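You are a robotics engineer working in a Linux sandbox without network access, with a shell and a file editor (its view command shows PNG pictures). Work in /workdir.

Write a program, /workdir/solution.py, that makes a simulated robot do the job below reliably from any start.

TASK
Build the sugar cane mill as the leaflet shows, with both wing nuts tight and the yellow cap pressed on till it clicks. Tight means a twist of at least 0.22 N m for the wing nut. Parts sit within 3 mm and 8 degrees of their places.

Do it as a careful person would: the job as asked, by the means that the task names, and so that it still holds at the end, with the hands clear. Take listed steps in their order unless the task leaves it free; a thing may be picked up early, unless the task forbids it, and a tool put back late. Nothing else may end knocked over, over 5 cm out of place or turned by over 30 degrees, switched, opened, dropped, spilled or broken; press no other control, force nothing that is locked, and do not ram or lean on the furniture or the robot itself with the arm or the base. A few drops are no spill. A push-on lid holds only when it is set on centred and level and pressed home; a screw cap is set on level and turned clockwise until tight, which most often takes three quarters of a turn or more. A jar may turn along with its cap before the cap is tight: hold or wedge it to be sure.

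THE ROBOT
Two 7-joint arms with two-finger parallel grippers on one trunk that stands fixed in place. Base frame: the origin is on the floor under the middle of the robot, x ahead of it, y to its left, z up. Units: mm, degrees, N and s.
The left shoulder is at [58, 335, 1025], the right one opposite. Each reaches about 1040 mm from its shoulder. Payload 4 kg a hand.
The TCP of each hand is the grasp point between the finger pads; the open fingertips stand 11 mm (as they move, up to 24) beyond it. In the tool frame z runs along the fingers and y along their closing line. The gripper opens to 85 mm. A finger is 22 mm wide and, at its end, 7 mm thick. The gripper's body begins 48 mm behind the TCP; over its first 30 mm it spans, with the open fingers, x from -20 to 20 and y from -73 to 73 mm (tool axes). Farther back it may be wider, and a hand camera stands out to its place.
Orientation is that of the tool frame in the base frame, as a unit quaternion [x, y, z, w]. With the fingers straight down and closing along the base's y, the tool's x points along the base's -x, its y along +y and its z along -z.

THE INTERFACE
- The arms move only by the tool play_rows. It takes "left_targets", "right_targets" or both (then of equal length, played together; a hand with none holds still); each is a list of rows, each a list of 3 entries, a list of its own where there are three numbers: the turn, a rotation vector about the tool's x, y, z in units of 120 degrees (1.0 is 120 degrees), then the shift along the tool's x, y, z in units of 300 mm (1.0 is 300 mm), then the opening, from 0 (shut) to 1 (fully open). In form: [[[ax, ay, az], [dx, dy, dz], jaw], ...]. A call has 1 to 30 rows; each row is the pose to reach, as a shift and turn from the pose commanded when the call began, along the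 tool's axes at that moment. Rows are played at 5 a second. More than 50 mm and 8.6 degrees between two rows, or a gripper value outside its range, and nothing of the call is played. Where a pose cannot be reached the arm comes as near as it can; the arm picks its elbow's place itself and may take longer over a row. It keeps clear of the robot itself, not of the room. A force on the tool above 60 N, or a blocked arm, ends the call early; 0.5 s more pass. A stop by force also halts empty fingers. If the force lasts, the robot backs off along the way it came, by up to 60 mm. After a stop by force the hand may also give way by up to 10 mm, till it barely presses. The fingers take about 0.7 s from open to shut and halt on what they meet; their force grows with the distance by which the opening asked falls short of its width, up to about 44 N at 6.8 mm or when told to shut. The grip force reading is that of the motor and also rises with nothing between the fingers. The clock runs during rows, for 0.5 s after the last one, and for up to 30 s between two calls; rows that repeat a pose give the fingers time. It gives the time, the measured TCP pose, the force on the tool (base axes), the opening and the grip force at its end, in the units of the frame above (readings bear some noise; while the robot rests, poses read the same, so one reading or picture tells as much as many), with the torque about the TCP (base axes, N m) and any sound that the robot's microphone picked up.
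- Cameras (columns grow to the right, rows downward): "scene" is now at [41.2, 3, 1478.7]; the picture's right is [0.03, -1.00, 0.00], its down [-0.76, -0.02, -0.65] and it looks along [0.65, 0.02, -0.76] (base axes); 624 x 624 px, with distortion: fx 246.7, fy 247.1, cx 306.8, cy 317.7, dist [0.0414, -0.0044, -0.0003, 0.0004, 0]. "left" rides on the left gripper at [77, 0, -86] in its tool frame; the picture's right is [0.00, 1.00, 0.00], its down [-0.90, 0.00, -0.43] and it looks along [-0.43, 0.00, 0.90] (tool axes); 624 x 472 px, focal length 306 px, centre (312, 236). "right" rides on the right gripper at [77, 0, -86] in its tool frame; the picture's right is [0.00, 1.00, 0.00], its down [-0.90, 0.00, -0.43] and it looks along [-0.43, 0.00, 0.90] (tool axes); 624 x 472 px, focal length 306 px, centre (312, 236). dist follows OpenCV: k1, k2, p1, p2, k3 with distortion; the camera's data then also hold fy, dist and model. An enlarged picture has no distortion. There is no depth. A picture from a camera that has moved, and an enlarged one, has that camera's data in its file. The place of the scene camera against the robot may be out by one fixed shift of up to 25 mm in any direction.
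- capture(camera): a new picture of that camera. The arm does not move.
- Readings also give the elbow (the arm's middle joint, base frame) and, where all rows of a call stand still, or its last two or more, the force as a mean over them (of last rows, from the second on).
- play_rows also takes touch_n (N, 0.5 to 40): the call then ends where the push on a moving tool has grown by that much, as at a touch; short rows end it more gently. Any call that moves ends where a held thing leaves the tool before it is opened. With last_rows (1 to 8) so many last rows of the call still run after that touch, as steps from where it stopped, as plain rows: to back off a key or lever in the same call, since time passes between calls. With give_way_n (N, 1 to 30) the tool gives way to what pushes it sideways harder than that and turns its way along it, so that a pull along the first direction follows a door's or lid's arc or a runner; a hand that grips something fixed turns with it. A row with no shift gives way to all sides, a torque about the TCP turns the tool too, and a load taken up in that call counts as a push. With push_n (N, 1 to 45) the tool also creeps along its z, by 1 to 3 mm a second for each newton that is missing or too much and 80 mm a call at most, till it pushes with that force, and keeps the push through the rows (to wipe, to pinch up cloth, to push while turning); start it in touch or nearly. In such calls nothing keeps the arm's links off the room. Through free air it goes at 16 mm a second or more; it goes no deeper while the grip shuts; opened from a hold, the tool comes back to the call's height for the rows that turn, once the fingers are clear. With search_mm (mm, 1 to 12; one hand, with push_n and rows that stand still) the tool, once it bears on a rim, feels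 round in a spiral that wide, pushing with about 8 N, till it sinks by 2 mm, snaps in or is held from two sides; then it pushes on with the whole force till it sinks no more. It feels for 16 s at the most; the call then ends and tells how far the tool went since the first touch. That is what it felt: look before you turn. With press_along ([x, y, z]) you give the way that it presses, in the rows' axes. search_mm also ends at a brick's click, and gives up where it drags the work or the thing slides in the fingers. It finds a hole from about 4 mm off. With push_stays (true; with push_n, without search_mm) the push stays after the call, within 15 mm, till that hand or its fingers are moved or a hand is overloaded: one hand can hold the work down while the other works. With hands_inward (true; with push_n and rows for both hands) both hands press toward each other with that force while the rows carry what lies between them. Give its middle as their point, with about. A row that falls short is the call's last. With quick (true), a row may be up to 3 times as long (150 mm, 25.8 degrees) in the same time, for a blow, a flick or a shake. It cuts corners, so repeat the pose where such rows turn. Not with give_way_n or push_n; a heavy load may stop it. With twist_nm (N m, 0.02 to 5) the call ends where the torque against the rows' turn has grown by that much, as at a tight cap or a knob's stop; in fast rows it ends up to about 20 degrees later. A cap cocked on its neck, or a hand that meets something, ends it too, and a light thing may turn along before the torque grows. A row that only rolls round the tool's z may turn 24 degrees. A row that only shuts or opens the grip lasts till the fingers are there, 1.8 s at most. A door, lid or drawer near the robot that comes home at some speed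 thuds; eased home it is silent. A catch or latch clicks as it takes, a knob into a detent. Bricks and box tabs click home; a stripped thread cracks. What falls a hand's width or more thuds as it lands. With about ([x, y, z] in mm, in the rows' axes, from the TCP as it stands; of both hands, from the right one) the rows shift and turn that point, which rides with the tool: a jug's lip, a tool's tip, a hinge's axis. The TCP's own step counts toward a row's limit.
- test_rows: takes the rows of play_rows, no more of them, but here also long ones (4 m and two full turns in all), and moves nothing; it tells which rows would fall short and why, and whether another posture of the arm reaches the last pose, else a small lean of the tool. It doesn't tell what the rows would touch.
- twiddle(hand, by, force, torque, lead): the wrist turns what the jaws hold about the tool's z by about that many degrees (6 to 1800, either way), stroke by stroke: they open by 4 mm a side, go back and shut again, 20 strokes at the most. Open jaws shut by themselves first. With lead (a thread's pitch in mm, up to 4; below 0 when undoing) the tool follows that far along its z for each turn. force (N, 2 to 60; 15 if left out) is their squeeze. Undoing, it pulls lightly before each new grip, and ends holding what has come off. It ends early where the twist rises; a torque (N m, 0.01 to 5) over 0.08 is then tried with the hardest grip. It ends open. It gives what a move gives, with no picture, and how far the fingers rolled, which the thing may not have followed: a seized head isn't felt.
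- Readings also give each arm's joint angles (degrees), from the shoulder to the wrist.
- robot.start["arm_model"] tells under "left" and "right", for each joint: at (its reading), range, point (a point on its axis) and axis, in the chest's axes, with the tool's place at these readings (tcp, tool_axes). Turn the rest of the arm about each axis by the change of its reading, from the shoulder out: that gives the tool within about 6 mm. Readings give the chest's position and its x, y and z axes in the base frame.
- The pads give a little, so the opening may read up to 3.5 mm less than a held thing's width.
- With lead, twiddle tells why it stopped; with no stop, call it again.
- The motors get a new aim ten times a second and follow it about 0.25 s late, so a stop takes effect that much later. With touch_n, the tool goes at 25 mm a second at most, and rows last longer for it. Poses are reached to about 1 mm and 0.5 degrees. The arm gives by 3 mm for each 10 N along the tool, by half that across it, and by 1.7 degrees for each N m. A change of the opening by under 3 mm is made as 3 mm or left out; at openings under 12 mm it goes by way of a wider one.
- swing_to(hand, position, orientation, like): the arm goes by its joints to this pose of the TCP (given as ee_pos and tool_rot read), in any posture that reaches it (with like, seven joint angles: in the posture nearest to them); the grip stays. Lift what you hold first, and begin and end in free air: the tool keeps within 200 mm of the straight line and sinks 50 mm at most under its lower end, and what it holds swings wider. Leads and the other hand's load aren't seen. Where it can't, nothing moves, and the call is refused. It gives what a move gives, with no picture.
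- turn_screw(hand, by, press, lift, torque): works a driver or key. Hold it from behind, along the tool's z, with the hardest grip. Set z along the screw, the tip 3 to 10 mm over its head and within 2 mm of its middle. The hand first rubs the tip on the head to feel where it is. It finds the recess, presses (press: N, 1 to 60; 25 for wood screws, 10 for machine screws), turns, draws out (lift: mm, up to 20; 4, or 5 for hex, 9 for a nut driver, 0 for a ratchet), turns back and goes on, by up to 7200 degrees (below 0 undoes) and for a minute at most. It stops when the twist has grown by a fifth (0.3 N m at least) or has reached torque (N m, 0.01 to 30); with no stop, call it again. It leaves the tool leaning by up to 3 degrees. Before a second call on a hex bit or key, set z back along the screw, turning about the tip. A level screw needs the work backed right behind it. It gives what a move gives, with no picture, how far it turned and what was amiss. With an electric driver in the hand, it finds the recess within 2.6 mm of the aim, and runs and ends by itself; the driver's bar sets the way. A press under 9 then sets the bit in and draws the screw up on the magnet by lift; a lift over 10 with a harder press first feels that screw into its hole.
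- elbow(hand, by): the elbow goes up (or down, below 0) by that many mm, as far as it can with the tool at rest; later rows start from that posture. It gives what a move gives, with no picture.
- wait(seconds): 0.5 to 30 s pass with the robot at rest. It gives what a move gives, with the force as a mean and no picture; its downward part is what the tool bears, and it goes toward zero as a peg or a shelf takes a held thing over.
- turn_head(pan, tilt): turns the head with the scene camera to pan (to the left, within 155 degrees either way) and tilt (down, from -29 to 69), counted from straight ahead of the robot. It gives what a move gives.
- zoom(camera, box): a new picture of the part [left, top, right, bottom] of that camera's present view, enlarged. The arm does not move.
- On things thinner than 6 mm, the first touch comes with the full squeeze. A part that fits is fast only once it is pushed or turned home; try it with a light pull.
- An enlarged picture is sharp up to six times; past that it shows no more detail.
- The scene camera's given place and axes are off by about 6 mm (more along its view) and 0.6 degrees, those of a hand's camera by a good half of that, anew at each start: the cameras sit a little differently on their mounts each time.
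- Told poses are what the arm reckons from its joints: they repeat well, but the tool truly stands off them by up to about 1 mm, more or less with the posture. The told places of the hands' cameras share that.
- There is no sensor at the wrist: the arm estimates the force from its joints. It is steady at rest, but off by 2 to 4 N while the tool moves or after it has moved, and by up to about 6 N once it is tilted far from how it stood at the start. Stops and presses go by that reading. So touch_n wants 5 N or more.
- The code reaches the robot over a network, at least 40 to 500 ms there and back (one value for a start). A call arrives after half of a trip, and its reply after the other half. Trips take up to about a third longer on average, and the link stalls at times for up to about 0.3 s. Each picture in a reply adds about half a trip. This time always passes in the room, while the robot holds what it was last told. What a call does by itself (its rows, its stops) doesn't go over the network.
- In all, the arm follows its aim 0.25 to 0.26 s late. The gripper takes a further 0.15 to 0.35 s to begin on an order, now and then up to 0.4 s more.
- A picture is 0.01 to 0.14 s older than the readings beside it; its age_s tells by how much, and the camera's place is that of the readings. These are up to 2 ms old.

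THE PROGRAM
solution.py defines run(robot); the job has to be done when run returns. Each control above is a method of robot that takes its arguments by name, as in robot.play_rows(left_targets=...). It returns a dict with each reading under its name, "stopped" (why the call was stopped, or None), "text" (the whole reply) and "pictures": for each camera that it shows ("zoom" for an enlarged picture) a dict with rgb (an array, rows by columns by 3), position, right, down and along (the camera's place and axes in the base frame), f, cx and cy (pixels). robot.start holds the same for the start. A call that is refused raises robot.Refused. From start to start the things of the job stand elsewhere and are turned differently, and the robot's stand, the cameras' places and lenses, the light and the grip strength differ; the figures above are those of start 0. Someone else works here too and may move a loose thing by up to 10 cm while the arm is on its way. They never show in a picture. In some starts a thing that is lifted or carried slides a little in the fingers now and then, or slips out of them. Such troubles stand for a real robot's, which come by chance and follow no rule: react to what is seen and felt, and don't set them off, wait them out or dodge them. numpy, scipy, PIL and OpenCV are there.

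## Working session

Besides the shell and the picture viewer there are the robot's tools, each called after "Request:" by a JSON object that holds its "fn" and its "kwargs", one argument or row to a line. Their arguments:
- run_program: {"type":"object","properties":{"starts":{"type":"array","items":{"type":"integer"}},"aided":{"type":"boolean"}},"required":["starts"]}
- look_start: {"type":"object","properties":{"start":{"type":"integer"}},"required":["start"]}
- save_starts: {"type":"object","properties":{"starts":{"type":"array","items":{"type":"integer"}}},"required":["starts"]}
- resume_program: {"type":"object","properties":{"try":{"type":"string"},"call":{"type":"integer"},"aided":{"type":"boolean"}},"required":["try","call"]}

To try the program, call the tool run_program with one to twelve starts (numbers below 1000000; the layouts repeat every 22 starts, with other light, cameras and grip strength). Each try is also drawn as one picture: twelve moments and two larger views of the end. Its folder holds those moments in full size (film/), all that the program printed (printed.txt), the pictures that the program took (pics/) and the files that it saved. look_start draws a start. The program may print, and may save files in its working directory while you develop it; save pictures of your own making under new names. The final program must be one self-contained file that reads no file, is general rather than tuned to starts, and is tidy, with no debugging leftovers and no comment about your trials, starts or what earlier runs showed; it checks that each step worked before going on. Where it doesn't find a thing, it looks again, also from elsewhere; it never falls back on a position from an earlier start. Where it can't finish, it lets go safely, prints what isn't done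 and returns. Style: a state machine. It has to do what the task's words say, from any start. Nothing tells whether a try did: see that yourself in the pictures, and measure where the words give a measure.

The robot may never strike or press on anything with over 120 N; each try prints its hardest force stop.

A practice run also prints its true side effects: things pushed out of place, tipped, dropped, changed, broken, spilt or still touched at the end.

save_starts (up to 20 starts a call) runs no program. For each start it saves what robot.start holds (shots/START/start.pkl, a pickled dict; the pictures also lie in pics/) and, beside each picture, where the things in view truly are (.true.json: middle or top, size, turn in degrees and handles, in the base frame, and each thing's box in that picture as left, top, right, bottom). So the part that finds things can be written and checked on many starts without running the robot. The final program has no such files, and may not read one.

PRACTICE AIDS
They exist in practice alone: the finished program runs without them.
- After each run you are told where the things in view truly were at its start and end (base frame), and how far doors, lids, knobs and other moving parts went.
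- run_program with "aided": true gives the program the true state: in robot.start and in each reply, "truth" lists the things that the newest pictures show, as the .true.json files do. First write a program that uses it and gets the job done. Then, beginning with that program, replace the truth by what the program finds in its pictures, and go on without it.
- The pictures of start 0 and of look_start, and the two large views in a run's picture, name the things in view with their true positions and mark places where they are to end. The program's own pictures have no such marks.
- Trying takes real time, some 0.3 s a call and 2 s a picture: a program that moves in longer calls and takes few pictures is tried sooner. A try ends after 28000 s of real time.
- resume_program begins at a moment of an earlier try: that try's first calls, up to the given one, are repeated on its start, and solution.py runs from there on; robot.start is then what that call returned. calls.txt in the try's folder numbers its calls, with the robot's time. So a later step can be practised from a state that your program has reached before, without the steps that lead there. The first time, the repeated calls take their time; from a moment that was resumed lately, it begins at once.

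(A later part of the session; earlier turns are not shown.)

```bash
cd /workdir && wc -l src/*.py && cat src/f_bench.py
```

```text
   264 src/a_geom.py
   262 src/b_models.py
   222 src/c_vision.py
   163 src/d_colour.py
   332 src/e_motion.py
   216 src/f_bench.py
   244 src/g_plan.py
   220 src/h_scout.py
   155 src/i_load.py
   333 src/j_job.py
    50 src/lib0.py
    77 src/lib1.py
    51 src/x_collect.py
    79 src/z_dev.py
  2668 total


# ------------------------------------------------------------------ what stands on the bench

ROLLERS = (LONG_ROLLER, SHORT_ROLLER)
PARTS = (BUSH, LONG_ROLLER, SHORT_ROLLER, GUIDE, BEAM, NUT, GEAR, CRANK, CAP)


class Thing:
    """A thing at its last seen pose; `seat` is its place in the mill once it is mounted."""

    def __init__(self, kind, place):
        self.kind, self.pose, self.seat = kind, place, None

    @property
    def middle(self):
        return apply(self.pose, self.kind.middle)

    @property
    def body(self):
        return self.kind.shape, self.pose


class Bench:
    """The mill's base, the leaflet, the things that have been found so far, and those that have gone since."""

    def __init__(self, mill):
        self.mill, self.fixtures, self.things, self.lost = mill, [], [], []

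    @property
    def level(self):
        return self.mill[2, 3] - DECK

    def loose(self, kind=None):
        return [thing for thing in self.things if thing.seat is None and kind in (None, thing.kind)]

    def missing(self):
        return [kind for kind in PARTS + (HOLDER,) if sum(thing.kind is kind for thing in self.things) < kind.count]

    def alike(self, kind):
        """The kinds that a loose thing of this colour may be."""
        return [other for other in PARTS if other.colour == kind.colour
                and sum(thing.kind is other for thing in self.mounted()) < other.count]

    def forget(self, thing):
        self.things.remove(thing)
        self.lost.append(thing)

    def astray(self, thing):
        """Whether a thing has fallen over, or onto something."""
        return lean_of(thing.pose) > 4 or thing.pose[2, 3] > self.level + 10

    def bodies(self, *without):
        return [(BASE.shape, self.mill)] + self.fixtures + [thing.body for thing in self.things if thing not in without]

    def mounted(self):
        return [thing for thing in self.things if thing.seat]

    def part_at(self, y, *kinds):
        return next(thing for thing in self.mounted() if thing.kind in kinds and thing.seat.y == y)

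    def site(self, seat):
        """What stands round a seat, as one shape in the seat's frame."""
        shape, back = Shape(1.0), inv(self.mill @ seat.pose)
        parts = [(BASE.shape, self.mill)] + [thing.body for thing in self.mounted()]
        for part, place in parts if seat.step else [holder.body for holder in self.loose(HOLDER)]:
            shape.include(part, back @ place, seat.span)
        return shape

    def holds(self, points, margin=0.0):
        local = apply(inv(self.mill), points)[..., :2]
        return np.all((local > BENCH.min(0) + margin) & (local < BENCH.max(0) - margin), -1)

    def maps(self, view, bodies, on_top=False):
        """The colour maps of the bench, without these bodies; `on_top` keeps what lies on them and is of another colour."""
        margin = 2.5 * view.scale(view.ground(view.size / 2, self.level))
        covered, table = cover(view, bodies + view.blockers, margin), self.holds(view.ground(view.pixels, self.level))
        maps = colour_maps(view, table & ~covered)
        unseen = ~(table | self.holds(view.ground(view.pixels, self.level + 40))) | cover(view, view.blockers + self.fixtures, margin)
        hidden = {colour: cover(view, bodies, margin, [colour]) if on_top else covered for colour in COLOURS}
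        hidden["pale"] |= ~cover(view, bodies, -margin, ["green", "wood"]) | cover(view, bodies, margin, [None])
        if on_top:
            hidden["wood"] &= ~cover(view, [holder.body for holder in self.loose(HOLDER)], margin) | (maps["dark"] < 0.5)
        return {colour: np.where(unseen | hidden[colour], np.float32(UNSEEN), maps[colour]) for colour in COLOURS}

    def share_seen(self, view, thing):
        points = apply(thing.pose, thing.kind.skin[::1 + len(thing.kind.skin) // 80])
        return np.mean(view.shows(view.project(points)) & view.unhidden(points, self.bodies(thing)))

    def relief(self, *without, roaming=0):
        """The relief without these things; `roaming` allows for loose ones having strayed that far, and for missing ones."""
        solids = [apply(place, solid.points) for shape, place in self.bodies(*without) for solid in shape.solids]
        for thing in self.loose() if roaming else ():
            if thing not in without:
                points = apply(thing.pose, thing.kind.hull.points)
                solids.append(np.vstack([points + step for step in at_height(circle(roaming, 8), 0)]))
        for kind in self.missing() if roaming else ():
            solids.append(apply(self.mill, at_height(BENCH, kind.height - DECK)))
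        return Relief(self.mill, solids)

    def fit(self, view, kind, place, others, reach):
        """Fits a thing that keeps resting as it does."""
        swing = 2 + 60 * reach / kind.radius
        if kind.outline != kind.period and not kind.outline and place[2, 2] > 0.99:
            swing = kind.period / 2
        return locate([view], kind.shape, place, [reach, reach, 0.0, 0.0, 0.0, swing], pose(apply(place, kind.middle)), others)

    def identify(self, view, maps, pixel, kinds, others, best=60.0):
        """Which of these kinds, in which pose, makes the patch of colour at this pixel; None if none beats `best`."""
        guesses = [(score + 0.1 * (rest[2, 2] > 0.99), kind, place) for kind in kinds for rest in kind.rests
                   for score, place in match(view, maps, kind, rest, pixel, self.level, 0.6 * kind.radius)]
        guesses.sort(key=lambda guess: -guess[0])
        found = None
        for score, kind, place in guesses[:6]:
            if score > max(0.4, guesses[0][0] - 0.25) and self.holds(apply(place, kind.middle)):
                fit = self.fit(view, kind, place, others, 3.0)
                evidence = fit.evidence * (1.25 if place[2, 2] > 0.99 else 1.0)
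                if fit.score > 0.66 and evidence > best:
                    best, found = evidence, Thing(kind, fit.pose)
        return found

    def confirm(self, view, maps, thing):
        """Whether a thing is still where it was; its pose is brought up to date."""
        colour, place = slide(view, maps, thing.kind, thing.pose, 10)
        guesses = [(place, 3)] * bool(colour > 0.6) + [(thing.pose, 8)]
        best = Fit(None, 0.0, 0)
        for place, reach in guesses:
            if best.score < 0.72:
                best = max(best, self.fit(view, thing.kind, place, self.bodies(thing), reach), key=lambda fit: fit.score)
        clear = best.score > (0.55 if colour > 0.6 else 0.62)
        if clear:
            thing.pose = best.pose
        return clear or colour > 0.7

    def review(self, view):
        """Checks the things that stand in view, and forgets those that have gone."""
        maps = self.maps(view, self.bodies(*self.loose()))
        for thing in self.loose():
            if not self.astray(thing) and self.share_seen(view, thing) > 0.6 and not self.confirm(view, maps, thing):
                self.forget(thing)

    def scan(self, view):
        """Looks for the missing things on the bench's top, and for the guide in the holder."""
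        self.review(view)
        for colour in COLOURS:
            tried = []
            while kinds := [kind for kind in self.missing() if kind.colour == colour]:
                maps = self.maps(view, self.bodies())
                least = min(kind.patch for kind in kinds)
                for pixel, _ in blobs(view, maps[colour], self.level + 15, least)[:8]:
                    if all(np.linalg.norm(pixel - other) > 6 for other in tried):
                        tried.append(pixel)
                        if thing := self.identify(view, maps, pixel, kinds, self.bodies()):
                            self.things.append(thing)
                            break
                else:
                    break
        for holder in self.loose(HOLDER) if GUIDE in self.missing() else ():
            fit = self.fit(view, GUIDE, holder.pose @ HOLDER_SLOT, self.bodies(), 3.0)
            if fit.score > 0.62 and fit.evidence > 40:
                self.things.append(Thing(GUIDE, fit.pose))

    def inspect(self, view, thing):
        """Takes a close look at what a thing is and how it lies.  Gives it, or what it turned out to be; None if unclear."""
        others = self.bodies(thing)
        fit = self.fit(view, thing.kind, thing.pose, others, 2.0)
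        best = max(fit.evidence * (1.3 if thing.pose[2, 2] > 0.99 else 1.05), 60.0)
        other = self.identify(view, self.maps(view, others), view.project(thing.middle), self.alike(thing.kind), others, best)
        if other:
            self.things[self.things.index(thing)] = other
            return other
        thing.pose = fit.pose
        return thing if fit.score > 0.55 else None

    def spots(self, views, maps, kind):
        """Where patches of a kind's colour in two views meet: the point and those views' numbers, the largest patches first."""
        patches = [(k, pixel, area) for k, view in enumerate(views)
                   for pixel, area in blobs(view, maps[k][kind.colour], self.level + DECK, 0.6 * kind.patch)[:5]]
        pairs = [(min(a[2], b[2]) * np.linalg.norm(views[a[0]].eye - views[b[0]].eye), a, b)
                 for a, b in itertools.combinations(patches, 2) if a[0] != b[0]]
        found = []
        for _, (i, first, _), (j, second, _) in sorted(pairs, key=lambda pair: -pair[0]):
            point, miss = crossing([views[i], views[j]], [first, second])
            if (miss < 2 + 0.15 * kind.radius and -10 < point[2] - self.level < 220 and self.holds(point)
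                    and all(np.linalg.norm(point - other) > 0.6 * kind.radius for other, _ in found)):
                found.append((point, (i, j)))
        return found[:3]

    def admit(self, fits):
        """Takes the best of these (kind, fit) pairs as a thing, if it is good enough."""
        kind, fit = max(fits, key=lambda entry: entry[1].evidence, default=(None, None))
        if fit and fit.score > 0.6 and fit.evidence > 80:
            self.things.append(Thing(kind, fit.pose))
            return self.things[-1]
        return None

    def trace(self, views, kinds, guess=None):
        """Looks in several views for one thing of these kinds, all of one colour, wherever and however it has fallen."""
        others = self.bodies()
        maps = [self.maps(view, others, on_top=True) for view in views]
        fits = [(kind, fit_freely(views, kind, [guess.pose], others)) for kind in kinds] if guess else []
        for point, pair in self.spots(views, maps, min(kinds, key=lambda kind: kind.patch)):
            for kind in kinds if not guess or math.dist(point, apply(guess.pose, guess.kind.centre)) < 30 else ():
                guesses = outline_matches([views[k] for k in pair], [maps[k] for k in pair], kind, point)
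                fits.append((kind, fit_freely(views, kind, guesses, others)))
        return self.admit(fits)

    def sweep(self, views, lost):
        """Looks by its edges alone for a thing that shows no colour of its own: under its last place, or flat on the bench near it."""
        kind, others = lost.kind, self.bodies()
        guesses = [shift(z=-drop) @ lost.pose for drop in np.arange(0, lost.middle[2] - self.level, 10)]
        fits = [self.fit(views[0], kind, pose([*lost.middle[:2] + (x, y), self.level]) @ turn("z", angle) @ rest, others, 40)
                for rest in (kind.rests if kind is GUIDE else ()) for angle in range(0, 360, 45)
                for x in (-80, 0, 80) for y in (-80, 0, 80)]
        guesses += [fit.pose for fit in sorted(fits, key=lambda fit: -fit.evidence)[:6]]
        return self.admit([(kind, fit_freely(views, kind, guesses, others, 8.0))])
```

```bash
cd /workdir && cat src/d_colour.py src/h_scout.py
```

```text
# ------------------------------------------------------------------ colours and outlines

COLOURS = ("green", "red", "black", "wood", "brass", "pale")
PLAIN = len(COLOURS) + 1
UNSEEN = 0.45


def ramp(value, low, high):
    return np.clip((value - low) / (high - low), 0, 1)


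def colour_maps(view, background):
    """For each colour, how much each pixel has it; the `background` pixels are mostly the neutral table."""
    light = np.log(cv2.GaussianBlur(view.rgb.astype(np.float32), (0, 0), 0.7) + 6)
    neutral = np.median(light[background if background.sum() > 500 else np.ones_like(background)], 0)
    red, green, blue = np.moveaxis(light - neutral, -1, 0)
    warm, yellow = red - green, green - blue
    maps = {"green": ramp(-warm, 0.1, 0.24) * ramp(yellow, -0.08, 0.0),
            "red": ramp(warm, 0.3, 0.55) * ramp(warm - 2.5 * yellow, 0.1, 0.35),
            "brass": ramp(yellow, 0.22, 0.42) * ramp(yellow - 1.5 * warm, -0.02, 0.16) * ramp(warm, -0.1, -0.02),
            "black": ramp(-red, 0.4, 0.75) * ramp(-yellow, -0.1, -0.03) * ramp(-np.abs(warm), -0.22, -0.14)}
    maps["wood"] = ramp(warm, 0.1, 0.21) * ramp(yellow, 0.04, 0.12) * (1 - maps["brass"]) * (1 - maps["red"])
    maps["pale"] = ramp(red, -1.0, -0.6) * (1 - np.max(list(maps.values()), 0))
    maps["dark"] = ramp(-red, 0.15, 0.4)
    return {colour: np.float32(values) for colour, values in maps.items()}


def paint(view, shape, place, canvas, origin=0, colours=None):
    """Draws a placed shape, or its bodies of some colours, each body with the number of its colour."""
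    bodies = [(apply(place, solid.points), solid.colour) for solid in shape.solids if not colours or solid.colour in colours]
    for points, colour in sorted(bodies, key=lambda body: -np.linalg.norm(body[0].mean(0) - view.eye)):
        if np.max((points - view.eye) @ view.pose[:3, 2]) > 10:
            outline = cv2.convexHull(np.int32(16 * np.clip(view.project(points) - origin, -8000, 8000)))
            cv2.fillConvexPoly(canvas, outline, COLOURS.index(colour) + 1 if colour else PLAIN, shift=4)
    return canvas


def widened(mask, pixels):
    size = 2 * max(1, int(round(pixels))) + 1
    return cv2.dilate(np.uint8(mask), cv2.getStructuringElement(cv2.MORPH_ELLIPSE, (size, size))) > 0


def cover(view, bodies, margin, colours=None):
    """The pixels that these bodies cover, and those within `margin` pixels of them."""
    canvas = np.zeros(view.size[::-1], np.uint8)
    for shape, place in bodies:
        paint(view, shape, place, canvas, colours=colours)
    return widened(canvas, margin) if margin > 0 else ~widened(canvas == 0, -margin)


def window(image, low, high):
    """A part of a colour map, which may reach over its border."""
    size = tuple(int(n) for n in high - low)
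    return cv2.warpAffine(image, np.c_[np.eye(2), -low], size, flags=cv2.INTER_NEAREST, borderValue=UNSEEN)


def slide(view, maps, kind, place, reach):
    """Slides the kind's coloured outline over the maps by up to `reach` mm: the best match (0 to 1) and its pose."""
    middle = apply(place, kind.middle)
    scale = view.scale(middle)
    pixels = view.project(apply(place, kind.hull.points))
    fringe, steps = max(2.0, 3 * scale), int(reach * scale) + 1
    low, high = np.int32(pixels.min(0) - fringe - 2), np.int32(pixels.max(0) + fringe + 3)
    if np.max(high - low) > 3 * view.size[0]:
        return 0.0, place
    labels = paint(view, kind.shape, place, np.zeros((high - low)[::-1], np.uint8), low)
    response, total = 0.0, 0.0
    for number, colour in enumerate(COLOURS, 1):
        inside = labels == number
        if inside.any():
            outside = widened(inside, fringe) & ~inside
            template = inside / inside.sum() - 0.8 * outside / outside.sum()
            part = window(maps[colour], low - steps, high + steps)
            response = response + np.sqrt(inside.sum()) * cv2.matchTemplate(part, np.float32(template), cv2.TM_CCORR)
            total += np.sqrt(inside.sum())
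    if not total:
        return 0.0, place
    _, best, _, at = cv2.minMaxLoc(response)
    there = view.ground(view.project(middle) + np.array(at) - steps, middle[2])
    return best / total, pose(there - middle) @ place


def spun(kind, place, angle):
    """The pose turned about the vertical through the thing's middle."""
    return swivel(place, apply(place, kind.middle), angle)


def match(view, maps, kind, rest, pixel, level, reach):
    """The best matches of a kind that rests so on that level, near a pixel: one for each way round that it may lie."""
    middle = apply(rest, kind.middle)
    place = pose(view.ground(pixel, level + middle[2]) - middle) @ rest
    upright = abs(rest[2, 2]) > 0.99
    period = kind.outline if upright else 360
    step = min(30.0, 900 / kind.radius, period / 3 or 1)

    def best_of(place, angles, reach):
        return max((slide(view, maps, kind, spun(kind, place, angle), reach) for angle in angles), key=lambda m: m[0])

    best = best_of(place, np.arange(0, period or 1, step), reach)
    while period and best[0] > 0.2 and step * kind.radius > 100:
        step /= 2
        best = best_of(best[1], (-step, 0, step), 8)
    others = [180] if not upright else np.arange(period, kind.period, period) if period else []
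    return [best] + [best_of(best[1], [angle], reach) for angle in others]


def blobs(view, values, level, least):
    """The patches of a colour map with at least that area in square mm: their middle pixels and areas, largest first."""
    _, _, stats, middles = cv2.connectedComponentsWithStats(np.uint8(values > 0.5))
    found = [(pixel, area / view.scale(view.ground(pixel, level)) ** 2)
             for pixel, area in zip(middles[1:], stats[1:, cv2.CC_STAT_AREA]) if area >= 12]
    return sorted((blob for blob in found if blob[1] >= least), key=lambda blob: -blob[1])


def crossing(views, pixels):
    """The point nearest to the rays of these pixels, one in each view, and how far the rays miss it."""
    rays = [unit(view.ground(pixel, view.eye[2] - 100) - view.eye) for view, pixel in zip(views, pixels)]
    across = [np.eye(3) - np.outer(ray, ray) for ray in rays]
    point = np.linalg.solve(sum(across) + 1e-9 * np.eye(3), sum(flat @ view.eye for flat, view in zip(across, views)))
    return point, max(np.linalg.norm(flat @ (point - view.eye)) for flat, view in zip(across, views))


def outline_matches(views, maps, kind, point):
    """The poses in which the kind's coloured outline, round this point, fits two views best; it may lie in any way at all."""
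    def matched(place):
        slid = [slide(view, colours, kind, place, 0.25 * kind.radius) for view, colours in zip(views, maps)]
        centre, _ = crossing(views, [view.project(apply(there, kind.centre)) for view, (_, there) in zip(views, slid)])
        return sum(score for score, _ in slid), pose(centre - apply(place, kind.centre)) @ place

    def improved(best, step=12.0):
        while kind.radius * step > 250:
            frame = pose(apply(best[1], kind.centre))
            turned = (moved(best[1], frame, sign * step * axis) for axis in np.eye(6)[3:] for sign in (1, -1))
            best, step = max(best, *map(matched, turned), key=lambda entry: entry[0]), 0.6 * step
        return best

    turns = [turn("z", 137.5 * k) @ turn("y", np.degrees(np.arccos(1 - k / 40))) @ turn("z", spin)
             for k in range(81) for spin in range(0, kind.outline or 1, 30)]
    found = sorted((matched(pose(point - apply(turned, kind.centre)) @ turned) for turned in turns), key=lambda entry: -entry[0])
    return [(improved(entry) if kind.outline > 90 else entry)[1] for entry in found[:32]]


def fit_freely(views, kind, guesses, others, reach=4.0):
    """The best fit near any of these poses.  One that lies nearly as the kind rests on a level is taken to do so."""
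    def near(place, spread):
        return locate(views, kind.shape, place, spread, place @ pose(kind.middle), others)

    points = kind.hull.points - kind.middle
    swings = np.array([min(240 * reach / np.linalg.norm(np.delete(points, axis, 1), axis=1).max(), 16) for axis in range(3)])
    swings[2] *= bool(kind.period)
    fits = sorted((near(place, np.r_[reach, reach, reach, swings]) for place in guesses), key=lambda fit: -fit.evidence)
    swings = np.r_[swings[:2] / 2, 45 if kind.period and not kind.outline else swings[2] / 2]
    best = max((near(fit.pose, np.r_[2.5, 2.5, 2.5, swings]) for fit in fits[:4]), key=lambda fit: fit.evidence)
    frame = pose(apply(best.pose, kind.middle))
    spins = range(0, 360, kind.outline) if kind.outline else [-bearing(best.pose[2, :3]) + half for half in (0, 180)]
    up = max((best.pose[:3, :3] @ (rest @ turn("z", spin))[2, :3] for rest in kind.rests for spin in spins), key=lambda up: up[2])
    if up[2] > 0.985:
        level = moved(best.pose, frame, np.r_[0, 0, 0, np.degrees(np.cross(up, UP))])
        level = locate(views, kind.shape, level, [2, 2, 2, 0, 0, 4], frame, others)
        return level if level.score > best.score - 0.03 else best
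    return best


# ------------------------------------------------------------------ finding things

class Scout:
    """Moves the arms through free air, and looks for the mill and its parts."""

    def __init__(self, robot):
        self.readings = dict(robot.start)
        self.arms = [Arm(robot, side, self.readings) for side in ("left", "right")]
        self.head = Head(self.arms, self.readings)
        self.bench, self.homes = None, {}

    def make_room(self, arm):
        for other in self.arms:
            if other is not arm and not other.parked:
                self.park(other)

    def park(self, arm):
        self.travel(arm, self.homes[arm])
        arm.parked = True

    def travel(self, arm, goal, opening=None):
        """Takes an empty hand up, across and down."""
        skin = hand_skin(round(max(arm.opening, opening or 0)))
        for roaming in (105, 30, 0):
            if stops := route(arm, self.bench.relief(roaming=roaming), skin, arm.pose, goal):
                arm.run(eased(arm.pose, stops[0], 36))
                arm.run(paced(stops, 40) + eased(stops[-1], goal, 36), opening)
                return arm.raise_elbow()
        raise Trouble(f"the {arm.side} arm has no free way")

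    def overlook(self, target, distance, slant=0, side=0, arms=None):
        """Takes a hand to where its camera sees a spot from `slant` degrees off the vertical and `side` degrees round."""
        relief, choices = self.bench.relief(roaming=30), []
        for arm, heading, tilt, farther in itertools.product(arms or self.arms, range(-90, 91, 30), range(-10, 61, 10), (0, 40, 90, 150)):
            tool = hand_pose((0, 0, 0), yaw_of(self.bench.mill) + heading, tilt)
            camera = tool @ CAMERA_MOUNT
            sight = camera[:3, :3] @ unit(np.array([0, -0.27, 1]))
            tool = pose(target - (distance + farther) * sight - camera[:3, 3]) @ tool
            cost = ((np.degrees(np.arccos(-sight[2])) - slant) / 15) ** 2 + ((heading - side) / 40) ** 2
            cost += arm.strain(tool) + 0.5 * arm.parked + farther / 60
            if np.isfinite(cost) and relief.rise(tool, hand_skin(85)) < -15:
                choices.append((cost, arm, tool))
        for _, arm, tool in sorted(choices, key=lambda choice: choice[0])[:6]:
            if route(arm, relief, hand_skin(85), arm.pose, tool):
                with contextlib.suppress(Trouble):
                    self.make_room(arm)
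                    self.travel(arm, tool, FULL_OPENING)
                    return arm
        return None

    def view_of(self, *where, **how):
        arm = self.overlook(*where, **how)
        return arm and arm.look()

    def sweeping(self, target, distance):
        """Takes one hand to straight above a spot, then to either side of that; gives the arm at each stop."""
        if arm := self.overlook(target, distance):
            yield arm
            above, relief = arm.pose, self.bench.relief(roaming=30)
            base = 0.4 * np.linalg.norm(apply(above, CAMERA_MOUNT[:3, 3]) - target)
            for way in (above[:3, 1], -above[:3, 1]):
                for tool in (pose(share * base * way + rise * UP) @ above for share in (1, 0.6) for rise in (0, 40, 90)):
                    if np.isfinite(arm.strain(tool)) and relief.rise(tool, hand_skin(85)) < -15:
                        with contextlib.suppress(Trouble):
                            self.travel(arm, tool)
                            yield arm
                        break

    def poke(self, point, opening=0):
        """Sets a hand's fingertips lightly on a point, from above.  Gives the arm, and its pose for a touch right at the point."""
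        relief, skin, choices = self.bench.relief(), hand_skin(opening), []
        for heading, tilt in itertools.product(ALL_ROUND, (0, 5, 10, 20, 30)):
            tool = hand_pose((0, 0, 0), heading, tilt)
            tips = apply(tool, skin)
            tool = pose(point - np.average(tips, 0, np.exp(3 * (tips[:, 2].min() - tips[:, 2])))) @ tool
            if relief.rise(tool, skin, 4) < 4:
                choices += [(arm.strain(tool) + arm.strain(shift(z=HOVER) @ tool) + (tilt / 5) ** 2 + arm.parked
                             + apart(arm.pose, tool)[1] / 90, arm, tool) for arm in self.arms]
        cost, arm, tool = min(choices, key=lambda choice: choice[0], default=(np.inf, None, None))
        if np.isinf(cost):
            raise Trouble("no hand reaches the spot that is to be touched")
        self.make_room(arm)
        self.travel(arm, shift(z=12) @ tool, opening)
        if not arm.feel(shift(z=-12) @ tool, 8.0):
            raise Trouble("the fingertips met nothing")
        return arm, tool

    def spot_base(self):
        """The rough pose of the green base in the scene camera's picture."""
        for pan, tilt in ((None, None), (0, 50), (40, 45), (-40, 45), (80, 45), (-80, 45)):
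            if pan is not None:
                self.head.face(pan, tilt)
            view = self.head.frame
            ground = view.ground(view.pixels, USUAL_DECK - DECK)
            near = np.abs(np.hypot(ground[..., 0], ground[..., 1]) - 700) < 300
            maps = {colour: values * near for colour, values in colour_maps(view, near & (ground[..., 0] > 100)).items()}
            guesses = [guess for pixel, _ in blobs(view, maps["green"], USUAL_DECK, 4000)[:4]
                       for guess in match(view, maps, BASE, np.eye(4), pixel, USUAL_DECK, 90)]
            score, place = max(guesses, key=lambda guess: guess[0], default=(0.0, None))
            if score > 0.45:
                facing = abs(wrap(yaw_of(place) - bearing(place[:3, 3]))) < 90
                return place if facing else slide(view, maps, BASE, spun(BASE, place, 180), 30)[1]
        raise Trouble("the mill's base is not in sight")

    def fit_base(self, view, reach, spread):
        maps = self.bench.maps(view, [])
        guesses = [slide(view, maps, BASE, spun(BASE, self.bench.mill, angle), reach) for angle in range(-8, 9, 2)]
        guesses.sort(key=lambda guess: -guess[0])
        return max((locate([view], BASE.shape, place, spread) for _, place in guesses[:3]), key=lambda fit: fit.score)

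    def home_for(self, arm):
        """A tool pose that is out of the way of the other arm and of the scene camera."""
        relief, wanted = self.bench.relief(roaming=30), 45 * arm.sign + yaw_of(self.bench.mill)
        for off in sorted(range(-90, 91, 10), key=abs):
            tool = hand_pose(arm.shoulder + apply(turn("z", wanted + off), [400, 0, -20]), wanted + off)
            if all(relief.rise(shift(*xy) @ tool, hand_skin(85)) < -30 for xy in circle(45, 8)):
                return tool
        raise Trouble(f"the {arm.side} arm has no room to stand by")

    def stand_by(self):
        """Swings the arms home, and finds how their cameras sit."""
        for arm in self.arms:
            self.homes[arm] = self.home_for(arm)
            arm.swing(self.homes[arm])
            arm.calibrate()
            arm.parked = True

    def halves(self):
        return [self.head.look(apply(self.bench.mill, corners(-200, 300, y - 295, y + 295, -DECK, -DECK))) for y in (-295, 295)]

    def measure_base(self):
        """Looks at the base with each hand: the first one finds its pose, the second how much higher it sees things."""
        bench, first = self.bench, None
        for arm in sorted(self.arms, key=lambda arm: np.linalg.norm(arm.shoulder - bench.mill[:3, 3])):
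            for side in (0, 40, -40):
                view = self.view_of(bench.mill[:3, 3], 340, side=side, arms=[arm])
                if view and (fit := self.fit_base(view, 10 if first else 55, [8, 8, 5, 0.3, 0.3, 2])).score > 0.6:
                    if first:
                        arm.correct(fit.pose[2, 3] - bench.mill[2, 3])
                    else:
                        first, bench.mill = view, pose(fit.pose[:3, 3]) @ turn("z", yaw_of(fit.pose))
                    break
        if not first:
            raise Trouble("the hands' cameras do not show the base clearly")
        return first

    def survey(self):
        """Finds the base, the leaflet and the parts, and the scene camera's true place."""
        bench = self.bench = Bench(self.spot_base())
        behind = Shape(1.0)
        behind.block(corners(150, 480, -420, 420, 0, 240))
        bench.fixtures = [(behind, bench.mill)]
        self.stand_by()
        self.head.face(bearing(bench.mill[:3, 3]), 50)
        far = self.head.look(apply(bench.mill, corners(-130, 130, -200, 200, -DECK, 100)))
        rough = self.fit_base(far, 40, [8, 8, 8, 0.6, 0.6, 2])
        if rough.score < 0.5:
            raise Trouble("the scene camera does not show the base clearly")
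        bench.mill = pose([*rough.pose[:2, 3], USUAL_DECK]) @ turn("z", yaw_of(rough.pose))
        back = self.head.look(apply(bench.mill, corners(170, 400, -380, 380, -DECK, 230)))
        views = self.halves()
        near = self.measure_base()
        seen = locate([far], BASE.shape, pose(rough.pose[:3, 3], bench.mill[:3, :3]), [10, 10, 10, 0.5, 0.5, 0.5]).pose
        self.head.mount = inv(far.told) @ bench.mill @ inv(seen) @ far.told
        for view in views + [back]:
            view.pose = view.told @ self.head.mount
        fits = [locate([back], LEAFLET.shape, bench.mill @ shift(x, y, -DECK), [45, 45, 1, 0.2, 0.2, 20])
                for x in (205, 265) for y in range(-240, 241, 80)]
        leaflet = max(fits, key=lambda fit: fit.score)
        if leaflet.score > 0.65:
            bench.fixtures = [(LEAFLET.shape, leaflet.pose)]
        for view in views + [near]:
            bench.scan(view)
        bench.lost.clear()

    def examine(self, thing):
        """Looks closely, from three places, at a thing that has fallen.  Gives what it turns out to be; None if unclear."""
        bench, radius, views = self.bench, thing.kind.radius, []
        for arm in self.sweeping(thing.middle, 140 + 1.5 * radius):
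            if not views:
                bench.review(arm.look())
            views.append(arm.look(thing.middle + at_height(circle(radius + 65, 8), 0)))
        bench.forget(thing)
        if found := views and bench.trace(views, bench.alike(thing.kind), thing):
            bench.lost.remove(thing)
        return found or None

    def take_in(self, views, kinds):
        """Looks for missing things in the newest picture, and for those of these kinds in the last three together."""
        self.bench.scan(views[-1])
        for kind in set(kinds) & set(self.bench.missing()) if len(views) > 1 else ():
            self.bench.trace(views[-3:], [kind])

    def look_for(self, lost):
        """Looks round the place where a thing was last seen."""
        bench, views = self.bench, []
        for arm in self.sweeping(np.r_[lost.middle[:2], bench.level + DECK], 280):
            views.append(arm.look())
            self.take_in(views, [lost.kind])
            if lost.kind not in bench.missing():
                return
        if views:
            bench.sweep(views, lost)

    def tour(self):
        """Pictures of the whole bench, one after the other: from the head, then from all over."""
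        self.make_room(None)
        yield from self.halves()
        spots = ((0, 0), (120, 0), (100, 300), (0, 400), (-130, 150), (-130, -150), (0, -400), (100, -300))
        for slant, side in ((10, 0), (35, 0), (30, 70), (30, -70)):
            yield from filter(None, (self.view_of(apply(self.bench.mill, [*spot, -DECK]), 380, slant, side) for spot in spots))

    def search(self, kinds):
        """Looks all round until none of these kinds is missing any more."""
        views, tour = [], self.tour()
        while set(kinds) & set(self.bench.missing()) and (view := next(tour, None)):
            views = views[-2:] + [view]
            self.take_in(views, kinds)
```

```bash
cd /workdir && diff <(sed -n '/def maps/,/return {colour/p' src_v2/f_bench.py) <(sed -n '/def maps/,/return {colour/p' src/f_bench.py); cat src/j_job.py
```

```text
1,9c1,11
<     def maps(self, view, bodies):
<         """The colour maps of the bench, without these bodies."""
<         covered = np.zeros(view.size[::-1], np.uint8)
<         for shape, place in list(bodies) + view.blockers:
<             paint(view, shape, place, covered)
<         covered = widened(covered, 2.5 * view.scale(view.ground(view.size / 2, self.level)))
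<         table = self.holds(view.ground(view.pixels, self.level))
<         unseen = covered | ~(table | self.holds(view.ground(view.pixels, self.level + 40)))
<         return {colour: np.where(unseen, np.float32(UNSEEN), values)
---
>     def maps(self, view, bodies, on_top=False):
>         """The colour maps of the bench, without these bodies; `on_top` keeps what lies on them and is of another colour."""
>         margin = 2.5 * view.scale(view.ground(view.size / 2, self.level))
>         covered, table = cover(view, bodies + view.blockers, margin), self.holds(view.ground(view.pixels, self.level))
>         maps = colour_maps(view, table & ~covered)
>         unseen = ~(table | self.holds(view.ground(view.pixels, self.level + 40))) | cover(view, view.blockers + self.fixtures, margin)
>         hidden = {colour: cover(view, bodies, margin, [colour]) if on_top else covered for colour in COLOURS}
>         hidden["pale"] |= ~cover(view, bodies, -margin, ["green", "wood"]) | cover(view, bodies, margin, [None])
>         if on_top:
>             hidden["wood"] &= ~cover(view, [holder.body for holder in self.loose(HOLDER)], margin) | (maps["dark"] < 0.5)
>         return {colour: np.where(unseen | hidden[colour], np.float32(UNSEEN), maps[colour]) for colour in COLOURS}


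# ------------------------------------------------------------------ the job

PROBES = ((0, 0), (1.8, 0), (-1.8, 0), (0, 1.8), (0, -1.8), (3.6, 0), (-3.6, 0))
LEANS = {BUSH: 1.5, LONG_ROLLER: 2.0, SHORT_ROLLER: 2.0, BEAM: 3.0}


class Job:
    """A state machine: each state does one thing, checks it, and names the next state."""

    def __init__(self, robot):
        self.scout = Scout(robot)
        self.open_seats, self.faults = leaflet_seats(), []
        self.bench = self.planner = self.plan = self.load = self.inspected = None
        self.setbacks = self.rounds = self.probes = self.presses = 0
        self.idle_twists = []

    def run(self):
        state = self.survey
        while state:
            try:
                state = state()
            except Trouble as trouble:
                state = self.setback(trouble, state)
        for seat in self.open_seats:
            print(f"Not done: step {int(seat.step)}, the {seat.kind.name} is not mounted.")
        for fault in self.faults:
            print(f"Not done: {fault}.")

    def setback(self, trouble, state):
        """Chooses the state that deals with a step that did not work."""
        self.setbacks += 1
        self.inspected, load = None, self.load
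        if state == self.finish:
            return None
        if state in (self.survey, self.put_aside) or self.setbacks > 12 or self.rounds > 30:
            self.faults.append(str(trouble))
            return self.finish
        if state in (self.screw, self.tighten) or state == self.regrip and not isinstance(trouble, Dropped):
            return self.regrip
        if isinstance(trouble, Dropped) or load and load.gripped and load.arm.opening < load.grip.width - 8:
            return self.lose
        if state in (self.approach, self.grasp):
            self.plan.arm.shunned.append(self.plan.pick.tool)
        elif load and load.gripped:
            load.arm.shunned.append(load.berth)
        return self.put_aside if load and load.gripped else self.choose

    # Finding and taking a part.

    def survey(self):
        self.scout.survey()
        self.bench = self.scout.bench
        self.planner = Planner(self.scout.arms, self.bench)
        self.scout.search(PARTS + (HOLDER,))
        return self.choose

    def choose(self):
        """Plans the next move of the leaflet's present step."""
        self.load, bench = None, self.bench
        if not self.open_seats:
            return self.finish
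        seats = [seat for seat in self.open_seats if seat.step == self.open_seats[0].step]
        kinds = {seat.kind for seat in seats}
        self.rounds += 1
        if self.rounds > 30:
            raise Trouble(f"the {seats[0].kind.name} could not be got at")
        if bench.lost:
            return self.recover
        if not any(map(bench.loose, kinds)):
            self.scout.search(kinds)
        things = [thing for thing in bench.loose() if thing.kind in kinds]
        if self.inspected in things and (plan := self.planner.plan([self.inspected], seats)):
            self.plan = plan
            return self.grasp
        self.plan = self.planner.plan(things, seats)
        if self.plan:
            return self.examine if bench.astray(self.plan.thing) else self.approach
        for thing in things:
            bench.forget(thing)
        self.setbacks += 3
        raise Trouble(f"no {seats[0].kind.name} was found where a hand can take it")

    def recover(self):
        """Looks for the things that are no longer where they were."""
        gone, self.bench.lost = self.bench.lost, []
        for thing in gone:
            if thing.kind in self.bench.missing():
                self.scout.look_for(thing)
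        self.bench.lost.clear()
        return self.choose

    def approach(self):
        """Goes above the part and looks whether it is still there, and how it stands."""
        arm, thing, bench = self.plan.arm, self.plan.thing, self.bench
        self.scout.make_room(arm)
        self.scout.travel(arm, self.plan.hover, min(self.plan.pick.opening + 24, FULL_OPENING))
        view = arm.look()
        bench.scan(view)
        self.inspected = bench.inspect(view, thing) if thing in bench.things else None
        if not self.inspected and thing in bench.things:
            bench.forget(thing)
            arm.shunned.append(self.plan.pick.tool)
        if self.inspected and bench.astray(self.inspected):
            self.inspected = None
        return self.choose

    def examine(self):
        self.inspected = self.scout.examine(self.plan.thing)
        return self.choose

    def grasp(self):
        plan, self.inspected = self.plan, None
        arm, pick, name = plan.arm, plan.pick, plan.thing.kind.name
        if plan.at_hand:
            arm.glide(plan.hover, opening=pick.opening)
        else:
            self.scout.make_room(arm)
            self.scout.travel(arm, plan.hover, pick.opening)
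        if arm.feel(pick.tool, 8.0, step=5.0) and arm.pose[2, 3] > pick.tool[2, 3] + 2.5:
            arm.rise(HOVER)
            raise Trouble(f"the fingers met something above the {name}")
        arm.jaws(0)
        if not -5 < arm.opening - pick.grip.width < 2.5:
            arm.jaws(pick.opening)
            arm.rise(HOVER)
            raise Trouble(f"the fingers did not get hold of the {name}")
        load = self.load = Load(self.bench, plan)
        load.bind(plan.goal, plan.put.tool, plan.seat or self.planner.hole(load.kind, plan.goal), plan.put.opening)
        with contextlib.suppress(Misheld):
            load.measure(resting=True)
        out, arm.sounds = self.planner.way_out(load.thing), ""
        if out[:3, 3].any():
            arm.glide(shift(z=1.5) @ out @ arm.pose, step=12)
            load.origin = out @ load.origin
        return self.carry if load.seat else self.set_down

    def put_aside(self):
        """Finds a free place for a part that cannot be mounted as it is held."""
        load, arm = self.load, self.load.arm
        arm.rise(30)
        load.thing.pose = arm.pose @ load.held
        berth = self.planner.refuge(arm, load.thing, load.held, load.origin)
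        if berth is None:
            raise Trouble(f"there is no place to put the {load.kind.name} down")
        load.bind(berth @ load.held, berth, self.planner.hole(load.kind, berth @ load.held), round(arm.opening) + 10)
        return self.carry if load.seat else self.set_down

    def set_down(self):
        load, held = self.load, self.load.held
        load.carry_to(load.aim)
        with contextlib.suppress(Misheld):
            load.measure()
        if np.isinf(load.arm.strain(load.aim)) or self.bench.relief(load.thing).rise(load.aim, hand_skin(load.opening), 2) > 1:
            load.held = held
        load.go_to(max(load.height, 20))
        load.go_to(20)
        load.lower(-12, 7.0)
        load.thing.pose = load.target
        load.let_go()
        load.arm.rise(HOVER)
        return self.choose

    def lose(self):
        """The part has slipped out: it is forgotten, so that it will be looked for."""
        load = self.load
        if load.gripped:
            load.thing.pose = load.arm.pose @ load.held
        self.bench.forget(load.thing)
        load.let_go()
        return self.choose

    # Mounting it.

    def carry(self):
        """Takes the part to beside its seat, and measures both."""
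        load, self.probes, self.presses = self.load, 0, 0
        load.carry_to(load.stand_off())
        load.measure()
        load.measure_seat()
        if load.kind is GEAR and load.seat.y:
            load.measure_middle_gear()
        return self.insert

    def insert(self):
        """Brings the part over its seat, looks whether it has slid meanwhile, and lowers it in.
        If it meets a rim, the next try is a little to one side."""
        load, seat, offset = self.load, self.load.seat, PROBES[self.probes]
        load.take_aim(offset)
        load.carry_to(shift(z=seat.entry + 8) @ load.aim, margin=8)
        load.go_to(seat.entry + 8)
        load.measure()
        load.take_aim(offset)
        load.go_to(seat.entry + 4)
        if not seat.keyed or self.mesh():
            height = load.lower(-4)
            if seat.kind is NUT and height < seat.entry + 2.5:
                self.idle_twists = []
                return self.screw
            if seat.kind is BUSH and height < 7:
                load.arm.press()
                return self.release
            if height < (6.5 if seat.kind is CAP else 4.5):
                return self.release
        self.probes += 1
        if self.probes == len(PROBES):
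            raise Trouble(f"the {seat.kind.name} does not go into its place")
        return self.insert

    def mesh(self):
        """Sets a gear or the crank on its square, and turns it as the leaflet shows or into mesh with the middle gear."""
        load, seat, mill = self.load, self.load.seat, self.bench.mill
        engaged = 13.5 if seat.y else 4.0
        if load.lower(engaged) > engaged + 3.5:
            return False
        spin = yaw_of(inv(mill @ seat.pose) @ load.target)
        angle = wrap(-spin - yaw_of(inv(mill) @ self.bench.part_at(0, GEAR).pose), 30) if seat.y else wrap(-spin, seat.period)
        if abs(angle) > 1:
            angles = np.linspace(0, angle, int(abs(angle) / 4) + 2)[1:]
            load.turn(angles, 0 * angles)
            load.target = load.target @ turn("z", angle)
        return True

    def screw(self):
        """Gives the nut a stroke along its thread, as far as the wrist goes or until it resists."""
        load, arm, first = self.load, self.load.arm, not self.idle_twists
        room = arm.heading(arm.pose) - bearing(load.target[:3, 3] - arm.shoulder) + 103
        angles = -np.arange(6, room, 6)
        resists = room > 6 and load.turn(angles, PITCH * angles / 360 - 1.2 * first, twist_nm=0.5)
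        return self.tighten if resists and not first else self.regrip

    def regrip(self):
        """Lets go, looks whether the nut sits on its stud, swings back and takes it again between its wings."""
        load, arm, axis = self.load, self.load.arm, self.load.socket[:3, 3]
        load.let_go(54)
        self.idle_twists.append(arm.read("ft_torque")[2])
        if len(self.idle_twists) > 22:
            raise Trouble("the wing nut does not get tight")
        on_stud = pose([*axis[:2], max(load.thing.pose[2, 3], axis[2])]) @ turn("z", yaw_of(load.thing.pose))
        fit = load.observe(on_stud, 45)
        if fit.score < 0.5 or np.hypot(*(fit.pose - on_stud)[:2, 3]) > 3.5 or lean_of(fit.pose) > 8:
            raise Dropped("the wing nut is not on its stud")
        wound, start = bearing(axis - arm.shoulder) + 60, arm.pose
        goal = hand_pose(axis + (fingertip(18) + 3.5) * UP, wound + wrap(yaw_of(fit.pose) - wound, 180))
        arm.run(paced([arm.blend(start, goal, share) for share in np.linspace(0, 1, 9)], 48))
        arm.jaws(0)
        load.thing.pose = pose(on_stud[:3, 3]) @ turn("z", yaw_of(fit.pose))
        load.held, load.target = inv(arm.pose) @ load.thing.pose, load.socket
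        if abs(arm.opening - 18) > 2:
            raise Trouble("the fingers did not get hold of the wing nut")
        return self.screw

    def tighten(self):
        """Turns on in small steps, and reads the twist at rest, where it is more exact than in a stroke."""
        load, twists = self.load, []
        for _ in range(9):
            load.turn([-1.5, -3.0], [0, 0])
            twists.append(load.arm.read("ft_torque")[2] - np.mean(self.idle_twists))
            if len(twists) > 1 and np.mean(twists[-2:]) > 0.42:
                return self.release
            if len(twists) > 4 and max(twists[-2:]) < 0.2:
                break
        return self.screw

    def release(self):
        load = self.load
        load.target = load.socket @ turn("z", yaw_of(inv(load.socket) @ load.arm.pose @ load.held))
        load.thing.pose = load.target
        load.let_go()
        load.arm.rise(HOVER)
        return self.press_home if load.kind is CAP else self.check

    def press_home(self):
        """Presses on a cap or bush with the fingertips; on its high side if it leans."""
        load, place = self.load, self.load.thing.pose
        self.presses += 1
        askew = load.kind is BUSH and lean_of(place) > 1.5
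        aside = -11.5 * unit(place[:3, 2] * [1, 1, 0]) if askew else 0
        arm, touch = self.scout.poke(apply(place, load.kind.height * UP) + aside, 16 * (load.kind is BUSH and not askew))
        arm.press()
        arm.glide(shift(z=12) @ touch)
        arm.glide(shift(z=HOVER) @ touch, opening=round(load.grip.width) + 20)
        arm.sounds, load.arm = load.arm.sounds * (arm is not load.arm) + arm.sounds, arm
        return self.check

    def check(self):
        """Looks, if need be from several sides, whether the part sits in its seat; the cap has to have clicked."""
        load, seat, thing, arm = self.load, self.load.seat, self.load.thing, self.load.arm
        spin, hover = 35 if seat.kind is NUT else 7, arm.pose
        fit = load.observe(load.target, spin)
        for other in (swivel(shift(z=15) @ hover, load.target[:3, 3], angle) for angle in (25, -25, 50, -50)):
            if fit.score < 0.55 and np.isfinite(arm.strain(other)):
                self.scout.travel(arm, other)
                fit = max(fit, load.observe(load.target, spin), key=lambda fit: fit.score)
        if fit.score < 0.42:
            raise Dropped(f"the {seat.kind.name} is not seen in its place")
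        off, thing.pose = inv(load.target) @ fit.pose, fit.pose
        highest, steepest = (0.9, 0.8) if seat.kind is BUSH and not self.presses else (2.8, LEANS.get(seat.kind, 5.0))
        seated = off[2, 3] < highest and lean_of(off) < steepest and np.hypot(*off[:2, 3]) < 3.2
        if not seated or seat.kind is CAP and not arm.clicked:
            if seat.kind in (BUSH, CAP) and self.presses < 4:
                return self.press_home
            raise Trouble(f"the {seat.kind.name} does not sit in its place")
        return self.book if seat.step else self.choose

    def book(self):
        """Notes the part as mounted."""
        seat, thing = self.load.seat, self.load.thing
        place = self.bench.mill @ seat.pose
        thing.seat, thing.pose = seat, place @ turn("z", yaw_of(inv(place) @ thing.pose))
        if seat.keyed:
            shaft = self.bench.part_at(seat.y, *ROLLERS)
            shaft.pose = pose(shaft.pose[:3, 3], thing.pose[:3, :3])
        self.open_seats.remove(seat)
        self.setbacks = self.rounds = 0
        for arm in self.scout.arms:
            arm.shunned.clear()
        return self.choose

    def finish(self):
        """Sets down whatever is held, and takes the hands away."""
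        if load := self.load:
            with contextlib.suppress(Trouble):
                if load.gripped:
                    load.arm.feel(shift(z=self.bench.level - load.arm.pose[2, 3]) @ load.arm.pose, 7.0)
            load.let_go()
        if self.planner:
            self.scout.make_room(None)


def run(robot):
    Job(robot).run()
```

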